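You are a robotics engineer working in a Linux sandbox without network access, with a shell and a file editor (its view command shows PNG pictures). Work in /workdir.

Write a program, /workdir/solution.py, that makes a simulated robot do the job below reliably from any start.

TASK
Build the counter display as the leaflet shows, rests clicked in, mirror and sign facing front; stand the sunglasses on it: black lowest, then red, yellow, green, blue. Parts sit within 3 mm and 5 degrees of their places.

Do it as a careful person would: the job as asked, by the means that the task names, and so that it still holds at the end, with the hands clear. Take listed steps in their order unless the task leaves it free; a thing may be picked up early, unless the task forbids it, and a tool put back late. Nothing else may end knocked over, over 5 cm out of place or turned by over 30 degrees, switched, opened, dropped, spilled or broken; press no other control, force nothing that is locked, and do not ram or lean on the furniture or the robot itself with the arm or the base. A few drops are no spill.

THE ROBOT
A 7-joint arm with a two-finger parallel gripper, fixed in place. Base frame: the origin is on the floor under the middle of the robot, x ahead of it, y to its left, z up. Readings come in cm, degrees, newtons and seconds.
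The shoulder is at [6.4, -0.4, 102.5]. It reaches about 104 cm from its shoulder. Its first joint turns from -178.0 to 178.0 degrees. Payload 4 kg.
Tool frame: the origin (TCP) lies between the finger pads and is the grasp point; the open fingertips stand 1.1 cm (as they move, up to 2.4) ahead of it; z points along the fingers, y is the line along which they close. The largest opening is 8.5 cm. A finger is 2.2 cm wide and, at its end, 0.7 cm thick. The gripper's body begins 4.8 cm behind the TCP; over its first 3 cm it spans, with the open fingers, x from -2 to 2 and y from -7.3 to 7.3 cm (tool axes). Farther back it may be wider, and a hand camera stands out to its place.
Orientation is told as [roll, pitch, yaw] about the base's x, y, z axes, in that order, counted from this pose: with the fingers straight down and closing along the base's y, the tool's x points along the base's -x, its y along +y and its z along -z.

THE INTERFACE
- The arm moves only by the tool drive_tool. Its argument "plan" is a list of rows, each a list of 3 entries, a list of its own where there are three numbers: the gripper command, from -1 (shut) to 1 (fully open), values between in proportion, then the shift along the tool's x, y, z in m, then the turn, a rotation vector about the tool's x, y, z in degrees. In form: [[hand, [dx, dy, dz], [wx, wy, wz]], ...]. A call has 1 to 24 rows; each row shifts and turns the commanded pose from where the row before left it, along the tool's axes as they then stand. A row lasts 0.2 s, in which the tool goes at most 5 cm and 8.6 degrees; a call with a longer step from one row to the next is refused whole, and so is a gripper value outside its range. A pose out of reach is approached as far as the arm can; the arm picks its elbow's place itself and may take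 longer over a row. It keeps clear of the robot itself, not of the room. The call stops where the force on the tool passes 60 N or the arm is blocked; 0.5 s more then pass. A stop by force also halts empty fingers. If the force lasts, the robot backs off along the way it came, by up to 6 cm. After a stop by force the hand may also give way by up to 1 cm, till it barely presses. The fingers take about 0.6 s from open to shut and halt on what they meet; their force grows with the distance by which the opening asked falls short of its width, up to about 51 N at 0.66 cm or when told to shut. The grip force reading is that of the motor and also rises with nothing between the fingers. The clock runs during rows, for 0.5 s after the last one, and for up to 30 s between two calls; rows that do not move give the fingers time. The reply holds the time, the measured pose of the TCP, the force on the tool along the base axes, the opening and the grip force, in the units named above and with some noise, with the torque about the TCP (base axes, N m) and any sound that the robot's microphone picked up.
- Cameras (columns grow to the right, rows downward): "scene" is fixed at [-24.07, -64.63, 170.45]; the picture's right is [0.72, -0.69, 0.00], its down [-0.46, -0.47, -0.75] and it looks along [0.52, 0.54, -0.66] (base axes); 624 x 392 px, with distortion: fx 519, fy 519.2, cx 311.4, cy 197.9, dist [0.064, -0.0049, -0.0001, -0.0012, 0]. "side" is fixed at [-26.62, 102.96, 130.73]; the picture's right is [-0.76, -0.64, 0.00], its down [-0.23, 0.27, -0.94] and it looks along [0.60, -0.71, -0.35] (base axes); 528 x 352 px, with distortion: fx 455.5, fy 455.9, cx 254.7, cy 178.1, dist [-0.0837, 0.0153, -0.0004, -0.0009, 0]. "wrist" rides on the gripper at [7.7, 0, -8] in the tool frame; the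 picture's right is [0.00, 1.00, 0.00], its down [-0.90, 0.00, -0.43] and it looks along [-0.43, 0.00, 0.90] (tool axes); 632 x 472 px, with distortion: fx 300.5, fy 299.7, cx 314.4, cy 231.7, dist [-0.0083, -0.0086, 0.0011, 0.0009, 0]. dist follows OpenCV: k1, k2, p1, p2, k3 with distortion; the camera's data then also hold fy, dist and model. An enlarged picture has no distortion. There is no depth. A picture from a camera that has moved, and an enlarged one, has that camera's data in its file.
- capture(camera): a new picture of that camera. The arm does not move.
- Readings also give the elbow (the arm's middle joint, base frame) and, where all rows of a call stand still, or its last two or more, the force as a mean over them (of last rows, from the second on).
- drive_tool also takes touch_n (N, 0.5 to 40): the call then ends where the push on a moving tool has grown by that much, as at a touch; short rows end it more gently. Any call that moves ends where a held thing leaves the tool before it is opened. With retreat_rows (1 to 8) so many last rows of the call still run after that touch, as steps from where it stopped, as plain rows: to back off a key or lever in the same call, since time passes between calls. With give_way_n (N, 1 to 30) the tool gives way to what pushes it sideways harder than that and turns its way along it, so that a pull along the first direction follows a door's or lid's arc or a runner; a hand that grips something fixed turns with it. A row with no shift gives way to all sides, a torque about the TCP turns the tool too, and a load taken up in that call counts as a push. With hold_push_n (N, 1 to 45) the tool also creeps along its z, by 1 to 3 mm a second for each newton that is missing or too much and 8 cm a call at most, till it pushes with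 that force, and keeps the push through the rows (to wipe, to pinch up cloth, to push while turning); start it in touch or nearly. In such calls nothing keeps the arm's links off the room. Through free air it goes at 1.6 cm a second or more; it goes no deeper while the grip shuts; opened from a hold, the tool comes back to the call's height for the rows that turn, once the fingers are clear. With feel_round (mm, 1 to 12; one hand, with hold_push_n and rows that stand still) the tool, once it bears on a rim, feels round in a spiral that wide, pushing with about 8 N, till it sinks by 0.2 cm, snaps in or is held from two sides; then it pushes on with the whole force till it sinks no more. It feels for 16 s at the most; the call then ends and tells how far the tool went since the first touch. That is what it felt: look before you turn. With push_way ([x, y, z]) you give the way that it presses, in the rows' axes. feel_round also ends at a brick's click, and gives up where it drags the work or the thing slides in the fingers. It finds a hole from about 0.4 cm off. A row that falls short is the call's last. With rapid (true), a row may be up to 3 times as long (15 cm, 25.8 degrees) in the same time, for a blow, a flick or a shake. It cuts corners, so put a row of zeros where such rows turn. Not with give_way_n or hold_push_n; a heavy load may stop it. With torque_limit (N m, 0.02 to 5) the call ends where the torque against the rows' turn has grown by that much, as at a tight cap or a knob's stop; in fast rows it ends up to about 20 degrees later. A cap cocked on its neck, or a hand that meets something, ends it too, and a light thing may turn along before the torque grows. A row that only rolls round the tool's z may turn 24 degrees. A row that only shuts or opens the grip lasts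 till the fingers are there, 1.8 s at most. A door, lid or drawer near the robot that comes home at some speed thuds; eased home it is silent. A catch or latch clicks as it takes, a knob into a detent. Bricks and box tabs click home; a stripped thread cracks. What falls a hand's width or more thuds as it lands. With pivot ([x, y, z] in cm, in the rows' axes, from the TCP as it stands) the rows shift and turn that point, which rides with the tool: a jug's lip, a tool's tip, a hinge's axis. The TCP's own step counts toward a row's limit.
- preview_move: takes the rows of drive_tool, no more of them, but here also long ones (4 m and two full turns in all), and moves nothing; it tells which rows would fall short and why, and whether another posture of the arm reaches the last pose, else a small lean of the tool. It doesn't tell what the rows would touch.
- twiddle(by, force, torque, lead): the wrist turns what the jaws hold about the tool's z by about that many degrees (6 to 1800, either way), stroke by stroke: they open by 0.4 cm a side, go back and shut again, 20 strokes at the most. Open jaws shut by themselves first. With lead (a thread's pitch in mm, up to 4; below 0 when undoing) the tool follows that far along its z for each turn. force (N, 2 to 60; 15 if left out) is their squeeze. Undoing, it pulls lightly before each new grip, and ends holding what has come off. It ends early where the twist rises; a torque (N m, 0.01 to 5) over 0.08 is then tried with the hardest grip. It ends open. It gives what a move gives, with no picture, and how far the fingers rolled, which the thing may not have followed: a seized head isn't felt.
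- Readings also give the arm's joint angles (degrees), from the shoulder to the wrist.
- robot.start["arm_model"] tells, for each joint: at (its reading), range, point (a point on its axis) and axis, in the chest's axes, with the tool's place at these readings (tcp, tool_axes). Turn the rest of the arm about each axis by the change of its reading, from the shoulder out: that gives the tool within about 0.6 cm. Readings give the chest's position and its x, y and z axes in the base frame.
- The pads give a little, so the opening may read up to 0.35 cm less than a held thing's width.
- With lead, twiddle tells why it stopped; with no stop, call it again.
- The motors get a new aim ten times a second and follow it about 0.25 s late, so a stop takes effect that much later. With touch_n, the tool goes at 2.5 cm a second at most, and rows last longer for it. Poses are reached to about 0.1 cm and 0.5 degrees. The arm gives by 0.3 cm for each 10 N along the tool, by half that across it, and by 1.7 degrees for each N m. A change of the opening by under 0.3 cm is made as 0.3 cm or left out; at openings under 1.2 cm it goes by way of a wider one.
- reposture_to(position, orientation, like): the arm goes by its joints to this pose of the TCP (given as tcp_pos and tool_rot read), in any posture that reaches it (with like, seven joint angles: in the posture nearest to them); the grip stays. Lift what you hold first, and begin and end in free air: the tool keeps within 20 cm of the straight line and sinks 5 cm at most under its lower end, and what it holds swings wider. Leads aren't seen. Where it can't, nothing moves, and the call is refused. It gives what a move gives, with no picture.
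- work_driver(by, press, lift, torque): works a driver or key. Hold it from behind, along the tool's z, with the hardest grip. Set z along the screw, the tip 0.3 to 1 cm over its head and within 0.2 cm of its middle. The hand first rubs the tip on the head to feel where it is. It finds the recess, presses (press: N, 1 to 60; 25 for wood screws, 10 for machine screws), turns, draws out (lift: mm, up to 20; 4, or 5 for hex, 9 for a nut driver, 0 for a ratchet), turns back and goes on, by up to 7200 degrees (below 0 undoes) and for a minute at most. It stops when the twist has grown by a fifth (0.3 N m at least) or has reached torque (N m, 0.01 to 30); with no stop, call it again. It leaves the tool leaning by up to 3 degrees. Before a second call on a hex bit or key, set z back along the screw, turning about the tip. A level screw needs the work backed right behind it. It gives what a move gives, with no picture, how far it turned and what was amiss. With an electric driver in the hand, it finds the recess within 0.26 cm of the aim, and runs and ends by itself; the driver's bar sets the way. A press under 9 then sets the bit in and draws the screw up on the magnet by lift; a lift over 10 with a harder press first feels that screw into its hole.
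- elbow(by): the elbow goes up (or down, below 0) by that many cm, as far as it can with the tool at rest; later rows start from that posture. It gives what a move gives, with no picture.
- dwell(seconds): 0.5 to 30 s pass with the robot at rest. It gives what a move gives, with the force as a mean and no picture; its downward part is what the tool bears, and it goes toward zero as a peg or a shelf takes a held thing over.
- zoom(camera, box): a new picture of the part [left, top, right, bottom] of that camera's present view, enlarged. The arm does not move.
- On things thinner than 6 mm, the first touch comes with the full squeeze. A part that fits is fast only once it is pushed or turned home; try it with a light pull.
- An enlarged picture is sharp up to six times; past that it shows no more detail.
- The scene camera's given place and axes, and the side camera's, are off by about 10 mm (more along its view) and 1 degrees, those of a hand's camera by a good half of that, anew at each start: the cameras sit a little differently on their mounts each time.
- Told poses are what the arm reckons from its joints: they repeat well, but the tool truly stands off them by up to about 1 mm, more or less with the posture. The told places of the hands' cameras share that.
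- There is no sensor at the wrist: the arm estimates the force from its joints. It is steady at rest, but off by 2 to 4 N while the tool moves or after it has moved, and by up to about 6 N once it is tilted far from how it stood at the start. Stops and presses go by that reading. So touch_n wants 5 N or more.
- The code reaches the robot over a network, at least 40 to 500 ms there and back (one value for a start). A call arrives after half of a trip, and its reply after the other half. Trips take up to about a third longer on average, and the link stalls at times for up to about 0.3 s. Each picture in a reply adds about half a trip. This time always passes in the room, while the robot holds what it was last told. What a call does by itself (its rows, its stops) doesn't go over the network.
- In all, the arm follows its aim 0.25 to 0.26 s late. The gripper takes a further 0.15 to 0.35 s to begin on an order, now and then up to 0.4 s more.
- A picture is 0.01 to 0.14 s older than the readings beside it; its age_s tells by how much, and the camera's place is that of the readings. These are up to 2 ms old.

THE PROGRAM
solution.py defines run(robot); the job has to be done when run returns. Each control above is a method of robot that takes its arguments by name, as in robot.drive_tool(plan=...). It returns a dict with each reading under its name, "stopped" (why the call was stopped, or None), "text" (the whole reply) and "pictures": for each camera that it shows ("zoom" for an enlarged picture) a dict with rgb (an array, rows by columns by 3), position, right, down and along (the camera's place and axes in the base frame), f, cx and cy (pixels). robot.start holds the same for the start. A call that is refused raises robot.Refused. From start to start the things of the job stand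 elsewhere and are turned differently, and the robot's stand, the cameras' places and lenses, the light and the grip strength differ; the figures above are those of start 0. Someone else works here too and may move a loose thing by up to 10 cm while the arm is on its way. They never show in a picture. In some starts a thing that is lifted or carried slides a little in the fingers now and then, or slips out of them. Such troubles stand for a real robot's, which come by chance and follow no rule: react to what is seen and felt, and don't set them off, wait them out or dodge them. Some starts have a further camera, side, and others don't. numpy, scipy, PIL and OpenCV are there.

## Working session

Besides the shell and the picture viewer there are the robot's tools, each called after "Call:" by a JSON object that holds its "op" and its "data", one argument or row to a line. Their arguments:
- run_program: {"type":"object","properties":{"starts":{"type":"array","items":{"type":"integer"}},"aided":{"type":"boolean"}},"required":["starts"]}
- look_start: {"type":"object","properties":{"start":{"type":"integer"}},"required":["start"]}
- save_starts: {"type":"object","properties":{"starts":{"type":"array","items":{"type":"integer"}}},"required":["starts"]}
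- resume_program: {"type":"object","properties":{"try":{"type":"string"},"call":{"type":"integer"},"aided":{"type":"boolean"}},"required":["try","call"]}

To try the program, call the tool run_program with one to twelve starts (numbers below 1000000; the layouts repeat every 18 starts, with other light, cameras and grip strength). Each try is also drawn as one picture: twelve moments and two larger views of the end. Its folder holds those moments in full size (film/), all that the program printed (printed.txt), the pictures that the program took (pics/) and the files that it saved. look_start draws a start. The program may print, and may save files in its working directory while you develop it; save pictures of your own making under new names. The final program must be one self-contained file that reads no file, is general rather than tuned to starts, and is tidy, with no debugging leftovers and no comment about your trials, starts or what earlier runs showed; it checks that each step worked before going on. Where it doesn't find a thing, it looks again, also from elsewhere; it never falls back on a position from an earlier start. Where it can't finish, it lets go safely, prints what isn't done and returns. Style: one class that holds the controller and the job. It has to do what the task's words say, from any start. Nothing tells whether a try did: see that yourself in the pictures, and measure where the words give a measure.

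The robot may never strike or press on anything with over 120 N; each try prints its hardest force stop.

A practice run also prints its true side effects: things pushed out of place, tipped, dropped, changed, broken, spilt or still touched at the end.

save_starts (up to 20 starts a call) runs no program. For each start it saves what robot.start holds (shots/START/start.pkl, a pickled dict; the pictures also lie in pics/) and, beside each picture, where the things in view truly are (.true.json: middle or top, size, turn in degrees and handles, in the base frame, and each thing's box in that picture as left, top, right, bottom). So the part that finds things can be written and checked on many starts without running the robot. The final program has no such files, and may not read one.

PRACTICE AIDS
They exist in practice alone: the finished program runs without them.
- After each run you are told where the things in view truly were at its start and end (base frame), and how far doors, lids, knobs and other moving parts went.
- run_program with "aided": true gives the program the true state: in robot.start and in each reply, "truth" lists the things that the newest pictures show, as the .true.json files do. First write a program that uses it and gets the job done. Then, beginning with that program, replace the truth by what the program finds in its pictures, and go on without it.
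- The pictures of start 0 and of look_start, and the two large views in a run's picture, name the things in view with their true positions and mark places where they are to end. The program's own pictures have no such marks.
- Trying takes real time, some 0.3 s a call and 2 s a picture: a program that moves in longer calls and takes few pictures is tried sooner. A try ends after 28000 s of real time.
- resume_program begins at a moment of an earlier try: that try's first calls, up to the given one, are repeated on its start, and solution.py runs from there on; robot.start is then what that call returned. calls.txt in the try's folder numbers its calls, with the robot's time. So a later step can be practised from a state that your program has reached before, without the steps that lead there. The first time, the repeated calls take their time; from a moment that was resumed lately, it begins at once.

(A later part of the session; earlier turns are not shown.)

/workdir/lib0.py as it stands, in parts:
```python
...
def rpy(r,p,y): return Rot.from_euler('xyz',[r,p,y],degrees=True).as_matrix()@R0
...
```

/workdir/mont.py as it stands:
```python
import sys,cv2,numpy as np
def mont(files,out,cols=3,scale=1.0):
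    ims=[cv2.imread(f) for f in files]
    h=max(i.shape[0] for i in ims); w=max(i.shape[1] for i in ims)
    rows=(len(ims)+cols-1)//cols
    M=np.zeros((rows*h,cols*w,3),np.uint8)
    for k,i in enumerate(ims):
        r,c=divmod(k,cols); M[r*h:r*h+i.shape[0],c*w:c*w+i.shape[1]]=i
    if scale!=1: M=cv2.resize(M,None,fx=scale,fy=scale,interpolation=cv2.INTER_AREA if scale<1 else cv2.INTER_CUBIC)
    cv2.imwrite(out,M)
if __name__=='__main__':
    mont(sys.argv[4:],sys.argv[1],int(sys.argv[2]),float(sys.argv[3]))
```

View /workdir/v/a.png

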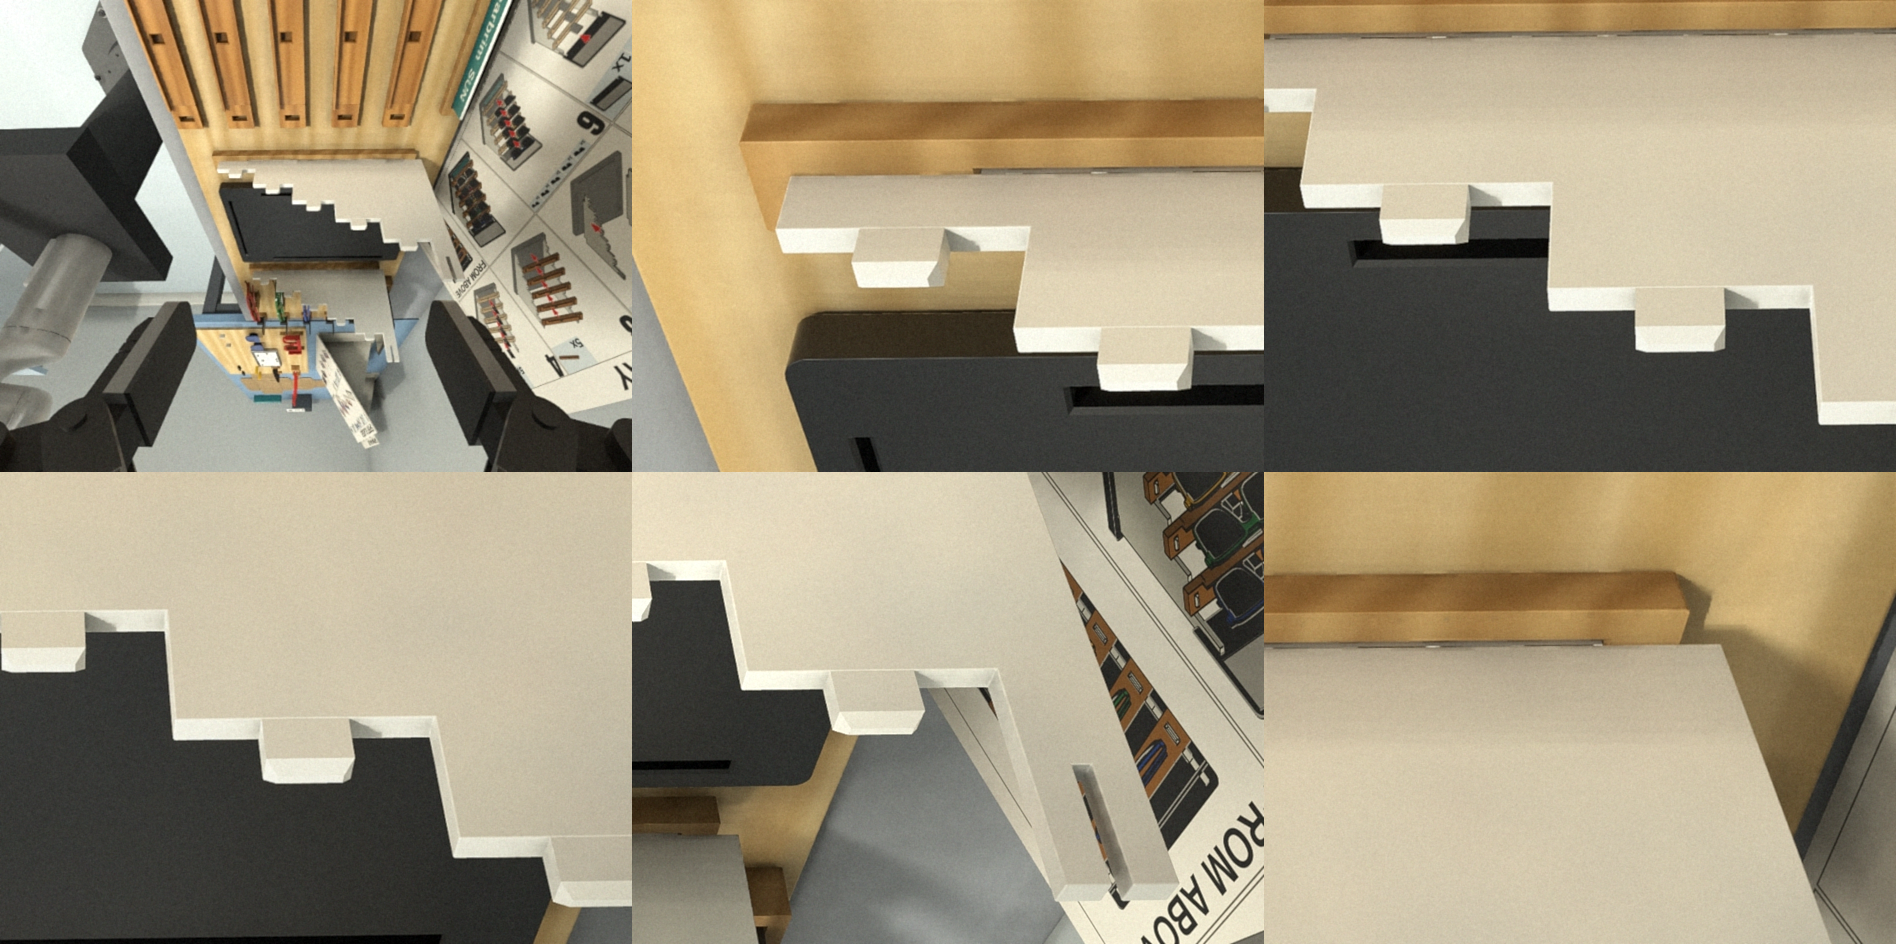

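View /workdir/v/b.png

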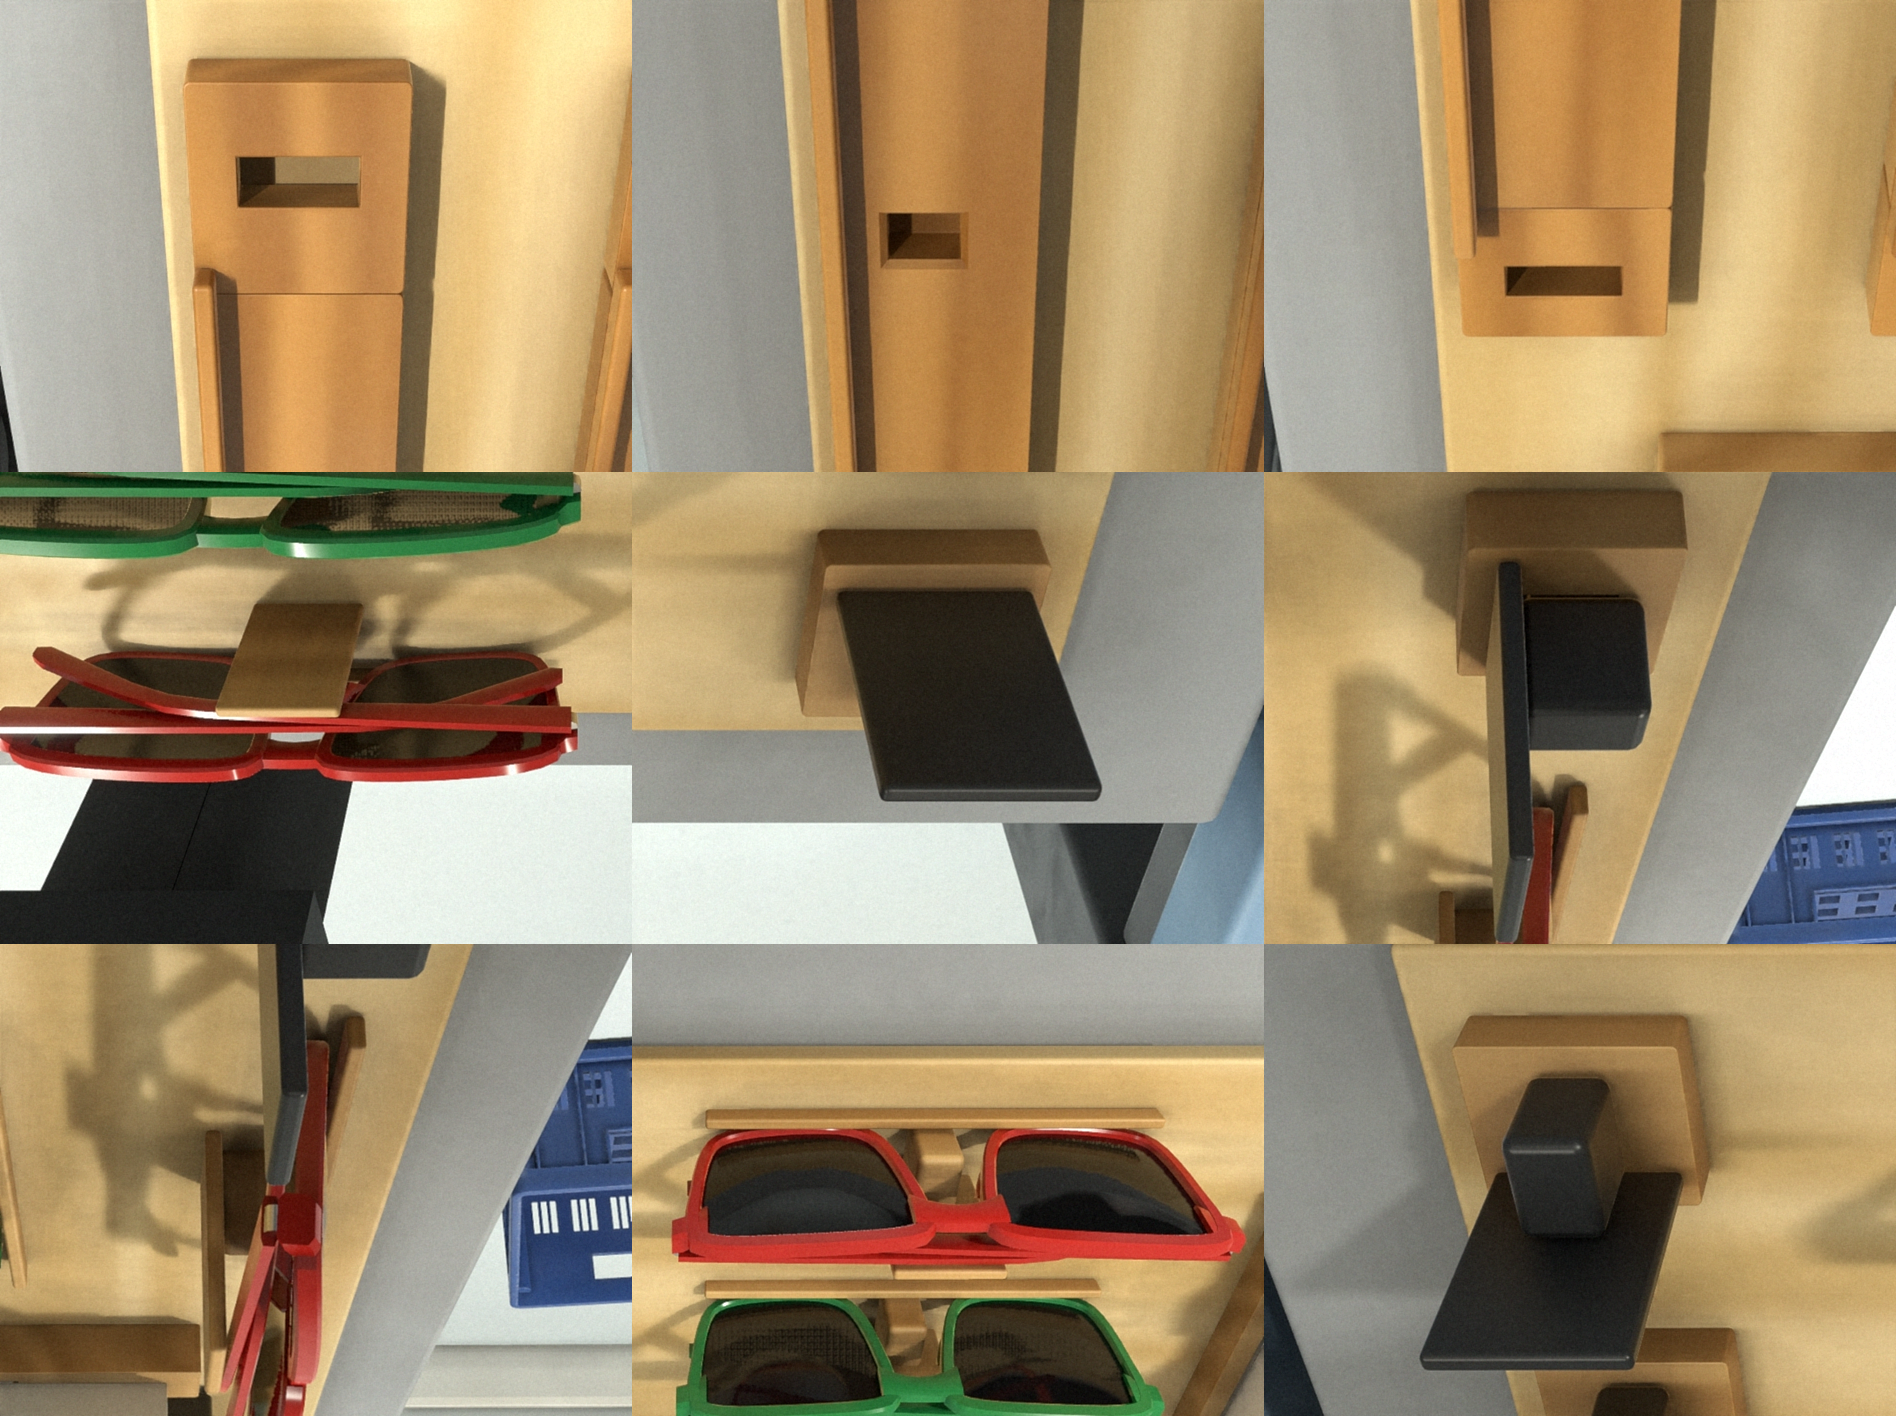

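```bash
cd /workdir; d=runs/005_start0; python3 mont.py v/a.png 3 1 $d/{bA,bA0,bA2,bA4,mC0,mD0}.png; grep -n "^go" $d/printed.txt | head -9
```

```text
1:go [ 45.  30. 112.] -> [45.0, 29.92, 112.02] [0.0, 0.2, -90.0] F [-0.4, 0.9, 0.2] w 8.53 t 3.2 [] [47.6, 25.1, 18.5, 61.3, -7.9, 94.6, 58.7]
2:go [ 50.    38.07 101.48] -> [48.72, 36.05, 104.05] [0.7, -26.4, -90.4] F [-1.7, -0.9, 0.7] w 8.53 t 4.6 [] [54.0, 54.9, 21.6, 26.4, 3.5, 117.2, 52.3]
8:go [ 45.  30. 112.] -> [45.0, 29.99, 112.05] [0.0, -0.1, -89.9] F [0.0, 0.7, -0.1] w 8.53 t 6.9 [] [46.5, 25.2, 16.2, 60.9, -6.8, 94.8, 57.9]
9:go [35.   42.15 91.11] -> [34.91, 42.15, 91.07] [-0.1, -19.8, -89.9] F [-0.1, -0.4, 0.3] w 8.53 t 9.2 [] [68.3, 47.0, 15.4, 64.4, -0.4, 86.3, 34.1]
13:go [ 45.  30. 112.] -> [45.12, 29.97, 112.05] [-0.1, 0.0, -89.9] F [1.0, 0.7, 0.6] w 8.53 t 12.0 [] [46.0, 25.4, 15.8, 60.6, -6.7, 94.9, 57.9]
14:go [ 45.  10. 112.] -> [44.97, 10.13, 112.03] [0.0, 0.0, -89.8] F [1.6, 0.6, 0.7] w 8.53 t 13.9 [] [28.7, 12.1, 18.7, 79.5, -3.8, 89.0, 79.8]
15:go [49.    3.21 98.26] -> [49.0, 3.17, 98.23] [-0.2, 14.9, -90.4] F [0.5, 1.2, 1.8] w 8.53 t 15.5 [] [9.6, 21.4, 22.3, 95.5, -24.1, 69.6, 110.7]
22:go [ 45.   0. 112.] -> [44.92, 0.0, 112.06] [0.1, 0.1, -90.0] F [-0.1, 0.3, 0.0] w 8.53 t 17.8 [] [18.1, 10.2, 23.0, 82.1, -4.1, 88.4, 94.7]
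23:go [ 45. -15. 108.] -> [45.08, -15.03, 107.93] [0.1, 0.2, -180.0] F [-0.5, 0.6, 1.0] w 8.53 t 21.0 [] [10.5, 16.8, 43.7, 84.4, -11.7, 83.2, 33.3]
```

View /workdir/v/a.png

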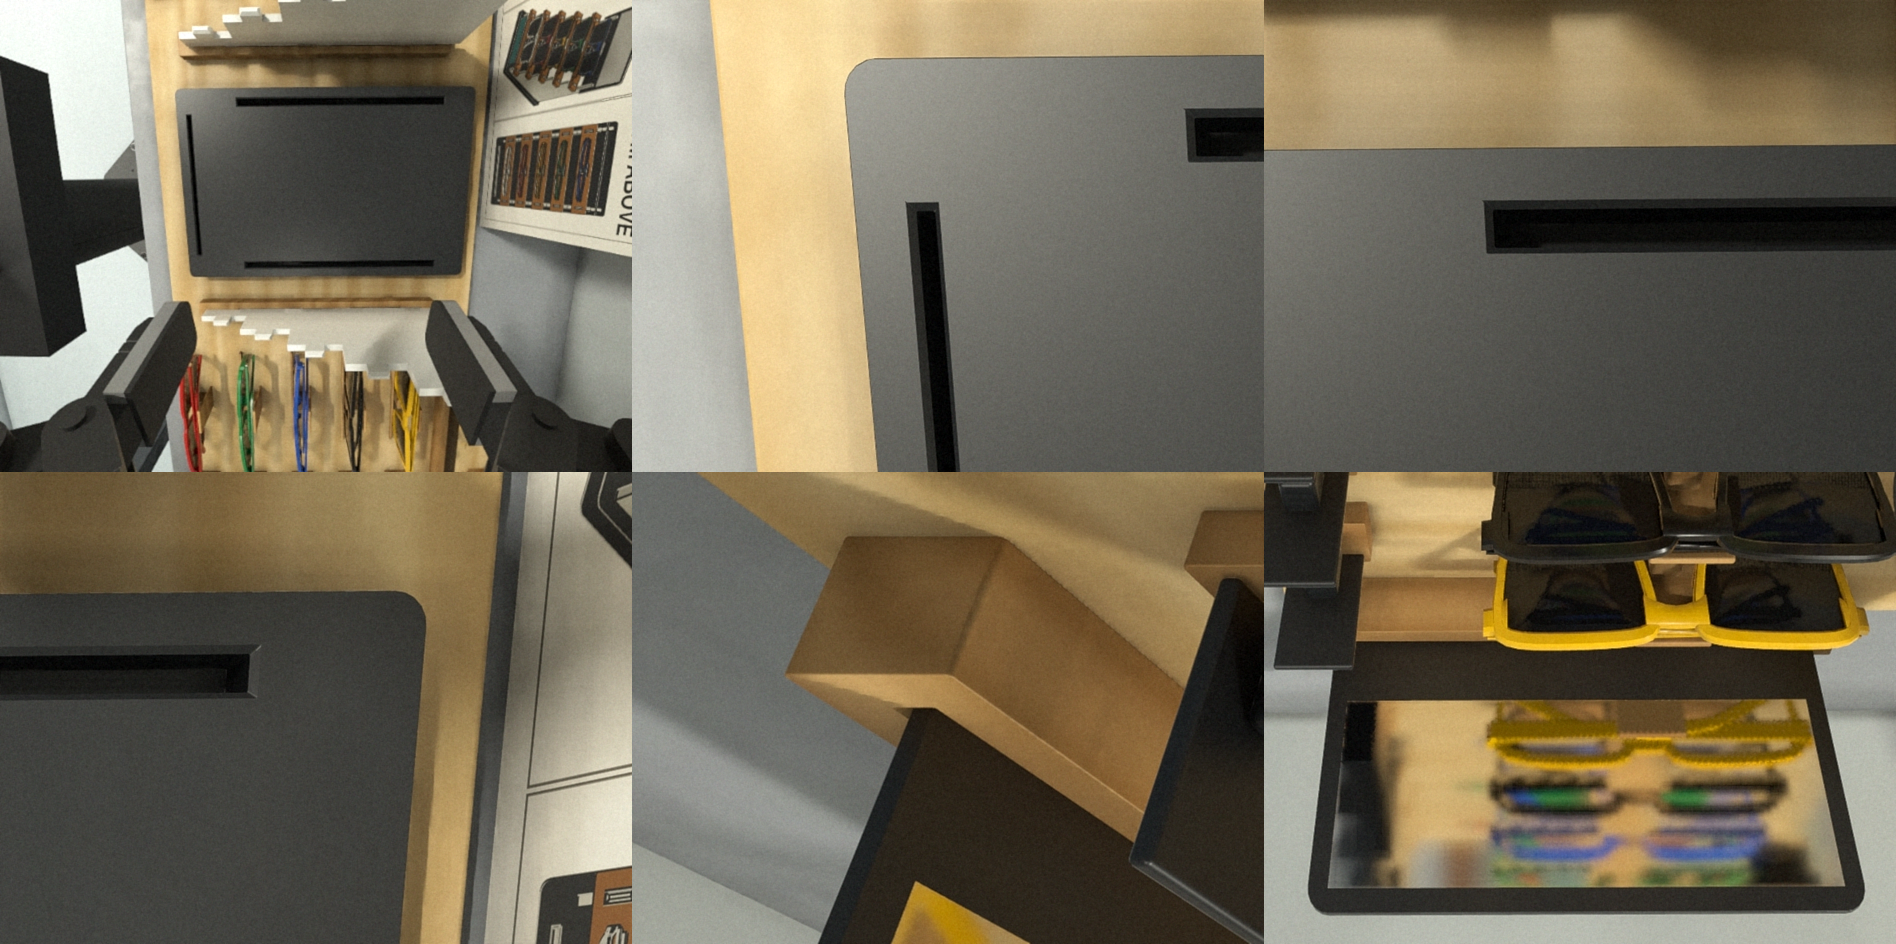

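```bash
cd /workdir; cat > g0.py <<'E'
import pickle,numpy as np
from lib0 import *
np.set_printoptions(precision=3,suppress=True,linewidth=160)
def load(n,d='runs/005_start0'):
    r=pickle.load(open(f'{d}/{n}.pkl','rb')); return list(r['pictures'].values())[0]
def ray(p,u,v):
    return p['position'], p['along']+(u-p['cx'])/p['f']*p['right']+(v-p['cy'])/p.get('fy',p['f'])*p['down']
def hit(n,u,v,ax,val):
    o,d=ray(load(n),u,v); return o+d*(val-o[ax])/d[ax]
E
python3 - <<'E'
from g0 import *
for s in range(0,18,2):
    d=pickle.load(open(f'shots/{s}/start.pkl','rb')); p=d['pictures']['wrist']; R=rpy(*d['tool_rot'])
    print(s,R.T@(p['position']-d['tcp_pos']),R.T@p['right'],R.T@p['along'],p['f'],p['fy'],p['cx'],p['cy'],p['dist'],p['rgb'].shape)
print('side')
for n,pts in dict(sA0=[(160,176),(146,229),(224,228),(222,260),(316,228),(398,227),(383,328),(470,327),(560,327),(342,170)],
  sA1=[(51,89),(37,184),(118,184),(288,182),(284,288),(372,287),(460,287),(548,285),(555,402)],
  sA2=[(166,138),(173,247),(260,246),(350,245),(435,244),(456,366)],
  sA3=[(93,89),(113,200),(192,198),(284,197),(366,196),(440,293),(460,293),(430,413),(480,412),(503,412),(546,410),(207,236),(292,235)],
  sA4=[(456,173),(340,171)]).items():
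    for u,v in pts: print(n,u,v,hit(n,u,v,1,21.5))
print('shelf')
for n,pts in dict(shA0=[(184,83),(412,83),(236,156),(362,156),(238,208),(360,208),(220,294),(403,294)],shA1=[(247,212),(337,212),(249,268),(335,268),(414,10)],shA2=[(241,266),(358,266),(241,296),(358,296),(199,336),(403,336)]).items():
    for u,v in pts: print(n,u,v,hit(n,u,v,2,75.7))
print('base')
for n,pts in dict(bA0=[(300,58),(216,150),(274,203),(307,203),(286,211),(303,211),(553,109),(557,162),(564,117)],bA2=[(219,201),(223,253),(230,209),(500,145)],bA4=[(261,173),(258,226),(249,181),(425,180),(300,120)]).items():
    for u,v in pts: print(n,u,v,hit(n,u,v,2,76.5))
E
```

```text
0 [ 7.61   0.034 -8.06 ] [0. 1. 0.] [-0.43  -0.     0.903] 300.5 299.7 314.4 231.7 [-0.008 -0.009  0.001  0.001  0.   ] (472, 632, 3)
2 [ 7.682  0.097 -8.037] [-0.001  1.     0.001] [-0.431 -0.001  0.903] 300.5 299.7 314.4 231.7 [-0.008 -0.009  0.001  0.001  0.   ] (472, 632, 3)
4 [ 7.79  -0.036 -8.05 ] [-0.001  1.     0.001] [-0.43  -0.001  0.903] 300.5 299.7 314.4 231.7 [-0.008 -0.009  0.001  0.001  0.   ] (472, 632, 3)
6 [ 7.73  -0.093 -8.02 ] [-0.001  1.    -0.   ] [-0.43   0.     0.903] 300.5 299.7 314.4 231.7 [-0.008 -0.009  0.001  0.001  0.   ] (472, 632, 3)
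8 [ 7.67 -0.09 -8.06] [ 0.     1.    -0.002] [-0.43   0.002  0.903] 300.5 299.7 314.4 231.7 [-0.008 -0.009  0.001  0.001  0.   ] (472, 632, 3)
10 [ 7.67  0.06 -8.04] [-0.001  1.    -0.001] [-0.431  0.001  0.902] 300.5 299.7 314.4 231.7 [-0.008 -0.009  0.001  0.001  0.   ] (472, 632, 3)
12 [ 7.67  0.06 -8.02] [ 0.002  1.    -0.001] [-0.432  0.002  0.902] 300.5 299.7 314.4 231.7 [-0.008 -0.009  0.001  0.001  0.   ] (472, 632, 3)
14 [ 7.65  0.12 -8.07] [ 0.  1. -0.] [-0.431  0.     0.902] 300.5 299.7 314.4 231.7 [-0.008 -0.009  0.001  0.001  0.   ] (472, 632, 3)
16 [ 7.704 -0.07  -8.087] [-0.  1. -0.] [-0.431  0.     0.902] 300.5 299.7 314.4 231.7 [-0.008 -0.009  0.001  0.001  0.   ] (472, 632, 3)
side
sA0 160 176 [36.659 21.5   76.421]
sA0 146 229 [36.687 21.5   78.006]
sA0 224 228 [38.179 21.5   77.992]
sA0 222 260 [38.295 21.5   78.913]
sA0 316 228 [39.947 21.5   78.01 ]
sA0 398 227 [41.518 21.5   77.996]
sA0 383 328 [41.56  21.5   80.812]
sA0 470 327 [43.153 21.5   80.801]
sA0 560 327 [44.804 21.5   80.817]
sA0 342 170 [40.22  21.5   76.272]
sA1 51 89 [41.495 21.5   78.004]
sA1 37 184 [41.54  21.5   80.801]
sA1 118 184 [43.108 21.5   80.817]
sA1 288 182 [46.398 21.5   80.793]
sA1 284 288 [46.424 21.5   83.634]
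sA1 372 287 [48.046 21.5   83.625]
sA1 460 287 [49.67  21.5   83.641]
sA1 548 285 [51.295 21.5   83.606]
sA1 555 402 [51.275 21.5   86.446]
sA2 166 138 [51.29  21.5   83.617]
sA2 173 247 [51.279 21.5   86.444]
sA2 260 246 [52.909 21.5   86.436]
sA2 350 245 [54.598 21.5   86.428]
sA2 435 244 [56.193 21.5   86.419]
sA2 456 366 [56.153 21.5   89.271]
sA3 93 89 [56.192 21.5   86.449]
sA3 113 200 [56.169 21.5   89.29 ]
sA3 192 198 [57.713 21.5   89.257]
sA3 284 197 [59.507 21.5   89.251]
sA3 366 196 [61.108 21.5   89.242]
sA3 440 293 [61.921 21.5   91.505]
sA3 460 293 [62.293 21.5   91.508]
sA3 430 413 [61.042 21.5   94.021]
sA3 480 412 [61.929 21.5   94.01 ]
sA3 503 412 [62.334 21.5   94.014]
sA3 546 410 [63.105 21.5   93.981]
sA3 207 236 [57.833 21.5   90.164]
sA3 292 235 [59.462 21.5   90.157]
sA4 456 173 [62.972 21.5   76.335]
sA4 340 171 [60.723 21.5   76.251]
shelf
shA0 184 83 [33.066 45.071 75.7  ]
shA0 412 83 [36.153 45.079 75.7  ]
shA0 236 156 [33.729 44.101 75.7  ]
shA0 362 156 [35.496 44.105 75.7  ]
shA0 238 208 [33.727 43.365 75.7  ]
shA0 360 208 [35.483 43.369 75.7  ]
shA0 220 294 [33.403 42.059 75.7  ]
shA0 403 294 [36.155 42.066 75.7  ]
shA1 247 212 [33.85  35.703 75.7  ]
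shA1 337 212 [35.144 35.707 75.7  ]
shA1 249 268 [33.849 34.646 75.7  ]
shA1 335 268 [35.121 34.651 75.7  ]
shA1 414 10 [36.128 39.075 75.7  ]
shA2 241 266 [33.709 26.967 75.7  ]
shA2 358 266 [35.442 26.976 75.7  ]
shA2 241 296 [33.69  26.255 75.7  ]
shA2 358 296 [35.45  26.264 75.7  ]
shA2 199 336 [33.019 25.266 75.7  ]
shA2 403 336 [36.152 25.282 75.7  ]
base
bA0 300 58 [36.826 17.206 76.5  ]
bA0 216 150 [35.202 15.691 76.5  ]
bA0 274 203 [36.159 14.791 76.5  ]
bA0 307 203 [36.75  14.787 76.5  ]
bA0 286 211 [36.363 14.654 76.5  ]
bA0 303 211 [36.668 14.652 76.5  ]
bA0 553 109 [41.241 16.331 76.5  ]
bA0 557 162 [41.264 15.446 76.5  ]
bA0 564 117 [41.429 16.197 76.5  ]
bA2 219 201 [41.23  16.326 76.5  ]
bA2 223 253 [41.254 15.45  76.5  ]
bA2 230 209 [41.419 16.191 76.5  ]
bA2 500 145 [46.272 17.222 76.5  ]
bA4 261 173 [62.062 16.346 76.5  ]
bA4 258 226 [62.075 15.462 76.5  ]
bA4 249 181 [61.86  16.215 76.5  ]
bA4 425 180 [64.97  16.209 76.5  ]
bA4 300 120 [62.682 17.216 76.5  ]
```

```bash
cd /workdir; cat > fitlib.py <<'E'
"""offline: parametric edge fitting to learn the parts' dimensions"""
import pickle,numpy as np,cv2
from scipy.spatial.transform import Rotation as Rot
np.set_printoptions(precision=3,suppress=True,linewidth=160)
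def view(p):
    rgb=p['rgb']; f=p['f']
    if 'dist' in p:
        K=np.array([[f,0,p['cx']],[0,p['fy'],p['cy']],[0,0,1]]); K2=K.copy(); K2[1,1]=f
        rgb=cv2.undistort(rgb,K,np.array(p['dist'],float),None,K2)
    C=np.array([p['right'],p['down'],p['along']]).T; u,_,vt=np.linalg.svd(C); C=u@vt
    im=cv2.GaussianBlur(np.log(rgb.astype(np.float32)+25),(0,0),0.8)
    return dict(rgb=rgb,im=im,C=C,c=np.array(p['position'],float),f=f,pp=np.array([p['cx'],p['cy']]),zoom='dist' not in p)
def loadv(f): return view(list(pickle.load(open(f,'rb'))['pictures'].values())[0])
def cam(v,m):
    return v['C']@Rot.from_rotvec(np.radians(m[3:6])).as_matrix(), v['c']+v['C']@m[:3]
def proj(v,m,P):
    C,c=cam(v,m); q=(P-c)@C
    return q[...,:2]/q[...,2:]*v['f']*(1+(m[6] if len(m)>6 else 0))+v['pp'],q[...,2]
def loop(pts):
    return [(pts[i],pts[(i+1)%len(pts)]) for i in range(len(pts))]
def rect(x0,x1,y0,y1,z): return loop([(x0,y0,z),(x1,y0,z),(x1,y1,z),(x0,y1,z)])
def boxe(x0,x1,y0,y1,z0,z1):
    return rect(x0,x1,y0,y1,z0)+rect(x0,x1,y0,y1,z1)+[((x,y,z0),(x,y,z1)) for x in(x0,x1) for y in(y0,y1)]
def hidden(c,P,boxes):
    # boxes: list of (R,t,lo,hi)
    h=np.zeros(len(P),bool)
    for R,t,lo,hi in boxes:
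        o=(c-t)@R; d=(P-t)@R-o; d=np.where(np.abs(d)<1e-9,1e-9,d)
        a=(np.array(lo)+.02-o)/d; b=(np.array(hi)-.02-o)/d
        t0=np.minimum(a,b).max(1); t1=np.maximum(a,b).min(1)
        h|=(t0<t1)&(t0<1)&(t1>0)
    return h
def match(v,m,E,boxes,reach,sp=8):
    C,c=cam(v,m); uv,z=proj(v,m,E); L=np.linalg.norm(uv[:,1]-uv[:,0],axis=1)
    ok=(z>3).all(1)&(L>10)
    idx=[];ts=[]
    for i in np.nonzero(ok)[0]:
        n=int(min(400,max(1,L[i]/sp))); mg=min(.4,5/L[i]); idx+=[i]*n; ts+=list(mg+(1-2*mg)*(np.arange(n)+.5)/n)
    if not idx: return None
    idx=np.array(idx); ts=np.array(ts)
    P=E[idx,0]+(E[idx,1]-E[idx,0])*ts[:,None]
    p,z=proj(v,m,P); h,w=v['im'].shape[:2]
    k=(p[:,0]>3)&(p[:,0]<w-4)&(p[:,1]>3)&(p[:,1]<h-4)
    k[k]=~hidden(c,P[k],boxes)
    if not k.any(): return None
    idx,ts,p,z=idx[k],ts[k],p[k],z[k]
    t=(uv[idx,1]-uv[idx,0])/L[idx,None]; n=np.c_[-t[:,1],t[:,0]]
    r=int(max(3,np.ceil(reach*v['f']/np.median(z)))); s=np.arange(-r-1,r+2)
    prof=0
    for a in(-3,-1.5,0,1.5,3):
        g=(p[:,None]+s[None,:,None]*n[:,None]+a*t[:,None]).astype(np.float32)
        prof=prof+cv2.remap(v['im'],g[...,0],g[...,1],cv2.INTER_LINEAR,borderMode=cv2.BORDER_REPLICATE)/5
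    G=np.linalg.norm(prof[:,2:]-prof[:,:-2],axis=2)/2
    pk=(G[:,1:-1]>=G[:,2:])&(G[:,1:-1]>G[:,:-2])&(G[:,1:-1]>0.025)
    S=np.where(pk,np.sqrt(G[:,1:-1])*np.exp(-(s[2:-2]/r*1.2)**2),0); j=S.argmax(1); a=np.arange(len(j)); good=S[a,j]>0
    g0,g1,g2=G[a,j],G[a,j+1],G[a,j+2]
    off=s[2:-2][j]+.5*(g0-g2)/np.minimum(g0-2*g1+g2,-1e-9)
    return dict(idx=idx[good],ts=ts[good],n=n[good],q=(p+n*off[:,None])[good],p=p,z=z[good])
def resid(v,m,E,M):
    P=E[M['idx'],0]+(E[M['idx'],1]-E[M['idx'],0])*M['ts'][:,None]
    return ((proj(v,m,P)[0]-M['q'])*M['n']).sum(1)*M['z']/v['f']
def draw(v,m,E,boxes,M=None):
    im=v['rgb'][:,:,::-1].copy()
    A=match(v,m,E,boxes,.05,sp=3)
    if A:
        for p in A['p']: cv2.circle(im,tuple(int(round(a*16)) for a in p),10,(255,0,255),-1,cv2.LINE_AA,4)
    return im
def solve(views,build,par,free,reaches,prior=None,verbose=True):
    """par: dict of floats. build(par)->E,boxes. per view offsets 'v<group>_i' optional"""
    def mm(p,v): return np.array([p['m%d'%i]+p.get('%s_%d'%(v['g'],i),0) for i in range(6)]+[p.get('mf',0)])
    p0=dict(par)
    for reach in reaches:
        E,B=build(par); Ms=[match(v,mm(par,v),E,B,reach) for v in views]
        def F(p):
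            E,_=build(p); return np.concatenate([resid(v,mm(p,v),E,M) for v,M in zip(views,Ms) if M is not None])
        r=F(par); J=np.array([(F({**par,k:par[k]+1e-4})-r)/1e-4 for k in free]).T
        d=np.zeros(len(free)); W=np.array([1/(prior or {}).get(k,1.)**2 for k in free]); x0=np.array([par[k]-p0[k] for k in free])
        for it in range(12):
            e=r+J@d; w=1/(1+(e/(reach*.25))**2)**2/.05**2
            H=J.T@(J*w[:,None])+np.diag(W); d=-np.linalg.solve(H,J.T@(w*r)+W*x0)
        for k,a in zip(free,d): par[k]+=a
        if verbose: print('reach',reach,'n',len(r),'med',np.round(np.median(np.abs(r+J@d)),4))
    sd=np.sqrt(np.diag(np.linalg.inv(H)))
    return par,dict(zip(free,sd)),mm
E
cat > dims1.py <<'E'
from fitlib import *
import json
I=np.eye(3)
def place(e,b,t,R=I):
    t=np.array(t,float); return list(np.array(e,float)@R.T+t),[(R,t,x[0::2],x[1::2]) for x in b]
def side(p):
    pts=[(-13,p['tg'])]; B=[]
    for k in range(5):
        x=-13+k*p['pitch']; z=p['z1']+k*p['rise']; c=x+p['tabx']; w=p['tabw']/2; h=p['tabh']; ch=p['tabc']
        pts+=[(x,z),(c-w,z),(c-w,z+h-ch),(c-w+ch,z+h),(c+w-ch,z+h),(c+w,z+h-ch),(c+w,z),(x+p['pitch'],z)]
        B+=[(x,13,-.3,.3,p['tg'],z),(c-w,c+w,-.3,.3,z-.1,z+h-ch)]
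    x=-13+5*p['pitch']; H=p['sH']; c=p['slx']; w=p['slw']/2
    pts+=[(x,H),(c-w,H),(c-w,p['slz']),(c+w,p['slz']),(c+w,H),(p['sL'],H),(p['sL'],p['tg'])]
    B+=[(x,c-w,-.3,.3,1.2,H),(c+w,13,-.3,.3,1.2,H),(x,13,-.3,.3,1.2,p['slz'])]
    E=[]
    t=p['st']/2
    for y in(-t,t): E+=loop([(a,y,b) for a,b in pts])[:-1]
    E+=[((a,-t,b),(a,t,b)) for a,b in pts]
    return E,B
def base(p):
    z=0; L=p['bL']/2; W=p['bW']/2
    E=[((-L+.6,s*W,z),(L-.6,s*W,z)) for s in(-1,1)]+[((s*L,-W+.6,z),(s*L,W-.6,z)) for s in(-1,1)]
    for s in(-1,1): E+=rect(p['sx0'],p['sx1'],s*p['sy']-p['sw']/2,s*p['sy']+p['sw']/2,z)
    E+=rect(p['gx']-p['gw']/2,p['gx']+p['gw']/2,-p['gl']/2,p['gl']/2,z)
    return E,[(-L,L,-W,W,-1.6,0)]
def shelf(p):
    z=p['hT']; W=p['hW']/2; L=p['hL']/2
    E=rect(-W,W,-L,L,z)[:3]+[((-W,s*p['lipL'],z),(-W,s*L,z)) for s in(-1,1)]
    for s in(-1,1): E+=rect(p['hx']-p['hw']/2,p['hx']+p['hw']/2,s*p['hy']-p['hl']/2,s*p['hy']+p['hl']/2,z)
    E+=rect(p['cx']-p['cw']/2,p['cx']+p['cw']/2,-p['cl']/2,p['cl']/2,z)
    E+=rect(-W,-W+p['lipW'],-p['lipL'],p['lipL'],p['lipH'])
    return E,[(-W,W,-L,L,0,z),(-W,-W+p['lipW'],-p['lipL'],p['lipL'],0,p['lipH'])]
def rest(p):
    a=(p['px0'],p['px1'],-p['pw']/2,p['pw']/2,0,p['ph']); b=(p['kx0'],p['px0'],-p['kw']/2,p['kw']/2,0,p['kh'])
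    return boxe(*a)+boxe(*b),[a,b]
def build(p):
    E=[];B=[]
    def add(m,t,R=I):
        e,b=place(*m,t,R); E.extend(e); B.extend(b)
    add(side(p),[p['s1x'],p['s1y'],p['s1z']],Rot.from_euler('x',p['s1r'],degrees=True).as_matrix())
    add(side(p),[p['s1x'],p['s2y'],p['s1z']],Rot.from_euler('x',p['s2r'],degrees=True).as_matrix())
    add(base(p),[p['bx'],p['by'],p['bz']])
    for k in range(5): add(shelf(p),[34.8+6*k,35.5,74.9])
    add(rest(p),[35.3,-30.5,p['rz']])
    return np.array(E),B
par=dict(m0=0,m1=0,m2=0,m3=0,m4=0,m5=0,mf=0,tg=1.2,pitch=4.8,z1=2.8,rise=2.8,tabx=2.4,tabw=1.6,tabh=.9,tabc=.12,sH=18.6,slx=12,slw=.36,slz=16.2,sL=13,st=.6,
 s1x=50.1,s1y=21.2,s1z=75.,s1r=0,s2y=-6.2,s2r=0,bL=29,bW=19,sx0=-8.6,sx1=11.8,sy=8.2,sw=.88,gx=-13.4,gw=.58,gl=14.4,bx=50,by=7.5,bz=76.5,
 hT=.9,hW=3,hL=19,lipL=6.6,lipW=.25,lipH=1.5,hx=0,hw=1.7,hy=8.2,hl=.7,cx=-.1,cw=1.26,cl=1.06,px0=.7,px1=1.0,pw=2.8,ph=4.1,kx0=-1,kw=1.2,kh=2.0,rz=75.9)
if __name__=='__main__':
    d='runs/005_start0/'
    names='sA sA0 sA1 sA2 sA3 sA4 shA shA0 shA1 shA2 bA bA0 bA1 bA2 bA3 bA4 bA5 gB1 rC0 gD1'.split()
    V=[]
    for n in names:
        v=loadv(d+n+'.pkl'); v['g']=n.rstrip('012345'); V.append(v)
    W=[loadv('runs/003_start0/%s.pkl'%n) for n in('top','left','right')]
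    for v,n in zip(W,('top','left','right')): v['g']=n
    M=['m%d'%i for i in range(6)]
    par,sd,mm=solve([V[0],V[6],V[10]]+W,build,par,M+['bx','by','bz'],[.8,.6,.5,.4,.3,.3,.2,.2])
    print({k:round(par[k],3) for k in sd})
    E,B=build(par)
    cv2.imwrite('v/a.png',np.vstack([np.hstack([draw(v,mm(par,v),E,B) for v in vs]) for vs in([V[0],V[6],V[10]],[V[1],V[7],V[11]])]))
    json.dump(par,open('par1.json','w'))
E
python3 dims1.py
```

```text
reach 0.8 n 2782 med 0.1593
reach 0.6 n 2747 med 0.1201
reach 0.5 n 2730 med 0.0801
reach 0.4 n 2691 med 0.0595
reach 0.3 n 2623 med 0.0515
reach 0.3 n 2635 med 0.0523
reach 0.2 n 2562 med 0.0499
reach 0.2 n 2562 med 0.0496
{'m0': np.float64(0.082), 'm1': np.float64(-0.206), 'm2': np.float64(0.681), 'm3': np.float64(0.073), 'm4': np.float64(0.277), 'm5': np.float64(0.258), 'bx': np.float64(50.285), 'by': np.float64(7.536), 'bz': np.float64(76.419)}
```

View /workdir/v/a.png

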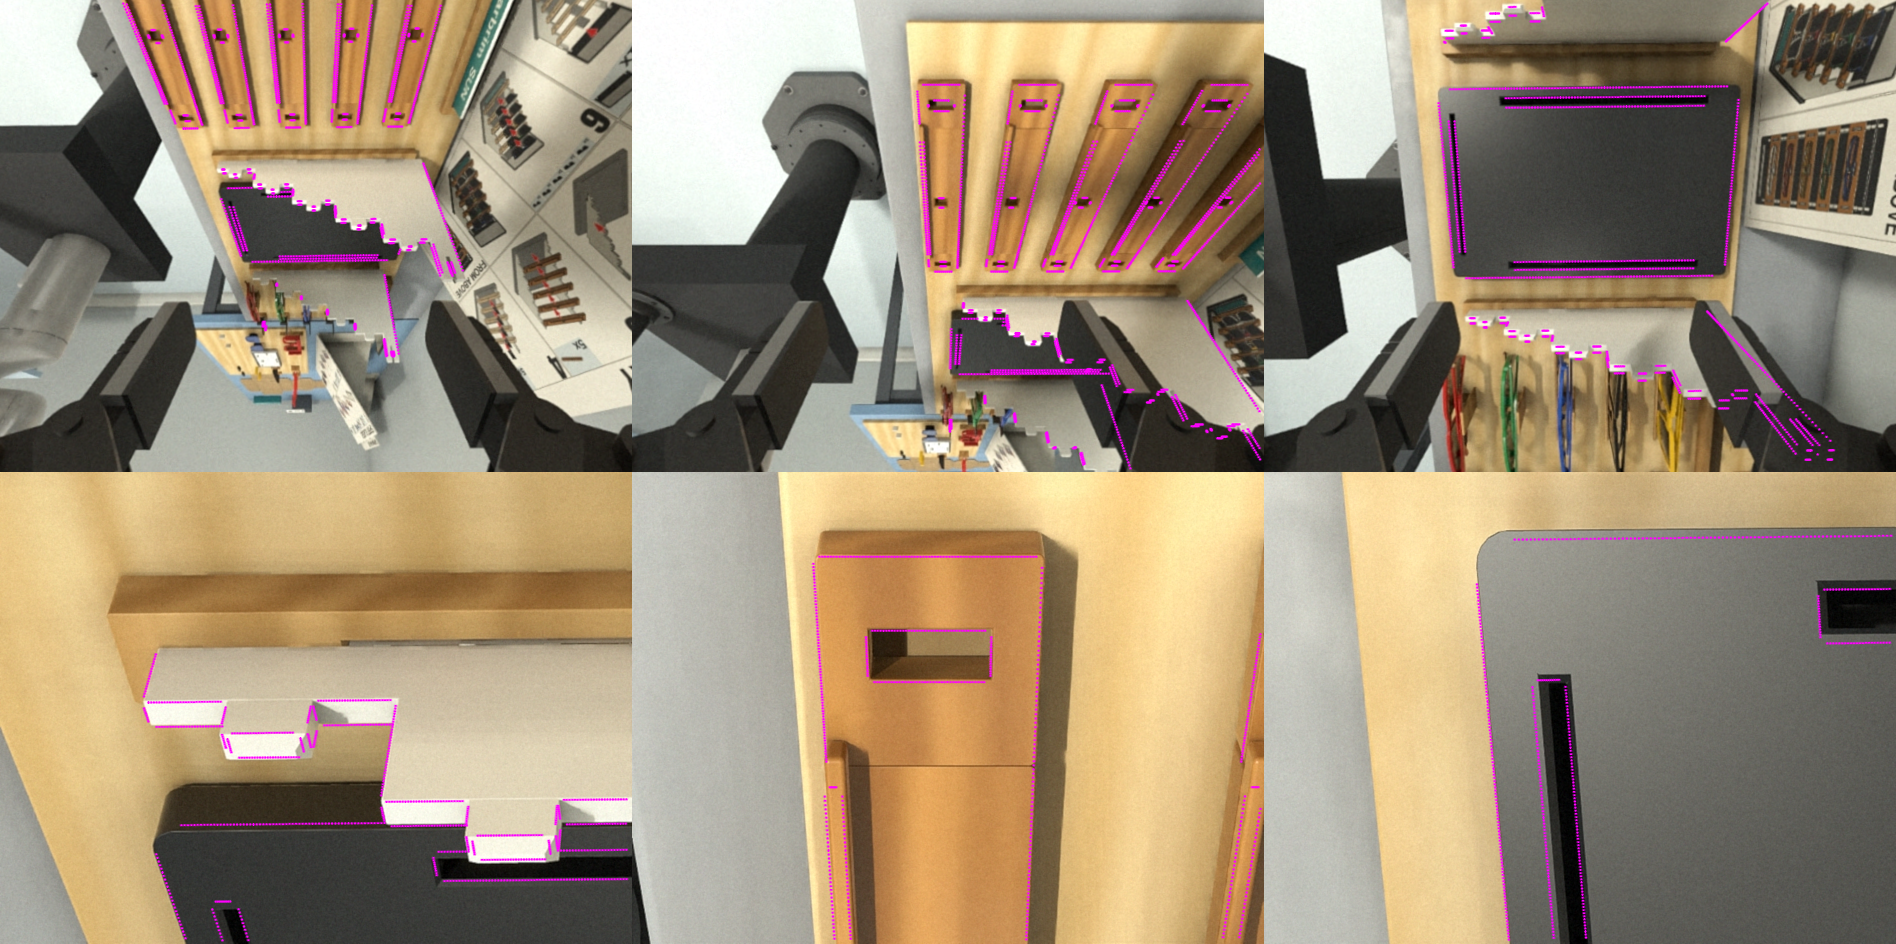

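```bash
cd /workdir; cat > dims2.py <<'E'
from dims1 import *
par=json.load(open('par1.json'))
par.update(lipL=7.0,sy=8.25,bW=19.0,bx=50.2,gx=-13.4,sx0=-8.65,sx1=11.75,by=7.5)
d='runs/005_start0/'
names='sA0 sA1 sA2 sA3 sA4 shA0 shA1 shA2 bA0 bA1 bA2 bA3 bA4 bA5 gB1 rC0 gD1 sA shA bA'.split()
V=[]
for n in names:
    v=loadv(d+n+'.pkl'); v['g']=n.rstrip('012345'); V.append(v)
for n in('top','left','right'):
    v=loadv('runs/003_start0/%s.pkl'%n); v['g']=n; V.append(v)
prior={}
G=[]
for g in sorted({v['g'] for v in V}):
    for i in range(3): k='%s_%d'%(g,i); par[k]=0; prior[k]=.03; G.append(k)
M=['m%d'%i for i in range(6)]
fixed={'mf','s1x','s1z','hL','hW','sH','sL','rz','tabc','st','s1y'}
free=[k for k in par if k not in fixed]
for k in free: prior.setdefault(k,.3)
par,sd,mm=solve(V,build,par,free,[.25,.2,.15,.15,.1,.1,.07,.07,.05,.05],prior)
print(', '.join('%s=%.3f'%(k,par[k]) for k in sd))
E,B=build(par)
ims=[draw(v,mm(par,v),E,B) for v in V]
cv2.imwrite('v/a.png',np.vstack([np.hstack([ims[i] for i in r]) for r in([3,5,6],[8,12,7],[14,15,16])]))
json.dump(par,open('par2.json','w'))
E
python3 dims2.py
```

```text
reach 0.25 n 6206 med 0.0176
reach 0.2 n 6307 med 0.0135
reach 0.15 n 6295 med 0.0118
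reach 0.15 n 6296 med 0.0117
reach 0.1 n 6263 med 0.0113
reach 0.1 n 6245 med 0.0112
reach 0.07 n 6169 med 0.0099
reach 0.07 n 6149 med 0.0094
reach 0.05 n 6076 med 0.0093
reach 0.05 n 6073 med 0.0094
m0=0.066, m1=-0.153, m2=0.571, m3=0.050, m4=0.311, m5=0.204, tg=1.200, pitch=4.806, z1=2.846, rise=2.814, tabx=2.406, tabw=1.621, tabh=0.971, slx=11.995, slw=0.353, slz=16.340, s1r=-0.365, s2y=-6.140, s2r=0.045, bL=29.033, bW=19.028, sx0=-8.661, sx1=11.498, sy=8.140, sw=0.716, gx=-13.366, gw=0.495, gl=14.331, bx=50.334, by=7.544, bz=76.682, hT=1.035, lipL=7.014, lipW=0.261, lipH=1.620, hx=0.001, hw=1.650, hy=8.247, hl=0.705, cx=-0.096, cw=1.015, cl=0.997, px0=0.862, px1=1.010, pw=2.794, ph=4.252, kx0=-0.789, kw=1.060, kh=1.897, bA_0=-0.030, bA_1=0.036, bA_2=0.001, gB_0=0.068, gB_1=-0.005, gB_2=-0.018, gD_0=-0.026, gD_1=-0.046, gD_2=-0.012, left_0=0.012, left_1=-0.020, left_2=0.000, rC_0=-0.022, rC_1=0.005, rC_2=0.004, right_0=0.003, right_1=0.005, right_2=-0.000, sA_0=0.008, sA_1=-0.014, sA_2=0.004, shA_0=-0.014, shA_1=0.020, shA_2=0.015, top_0=0.002, top_1=0.020, top_2=0.005
```

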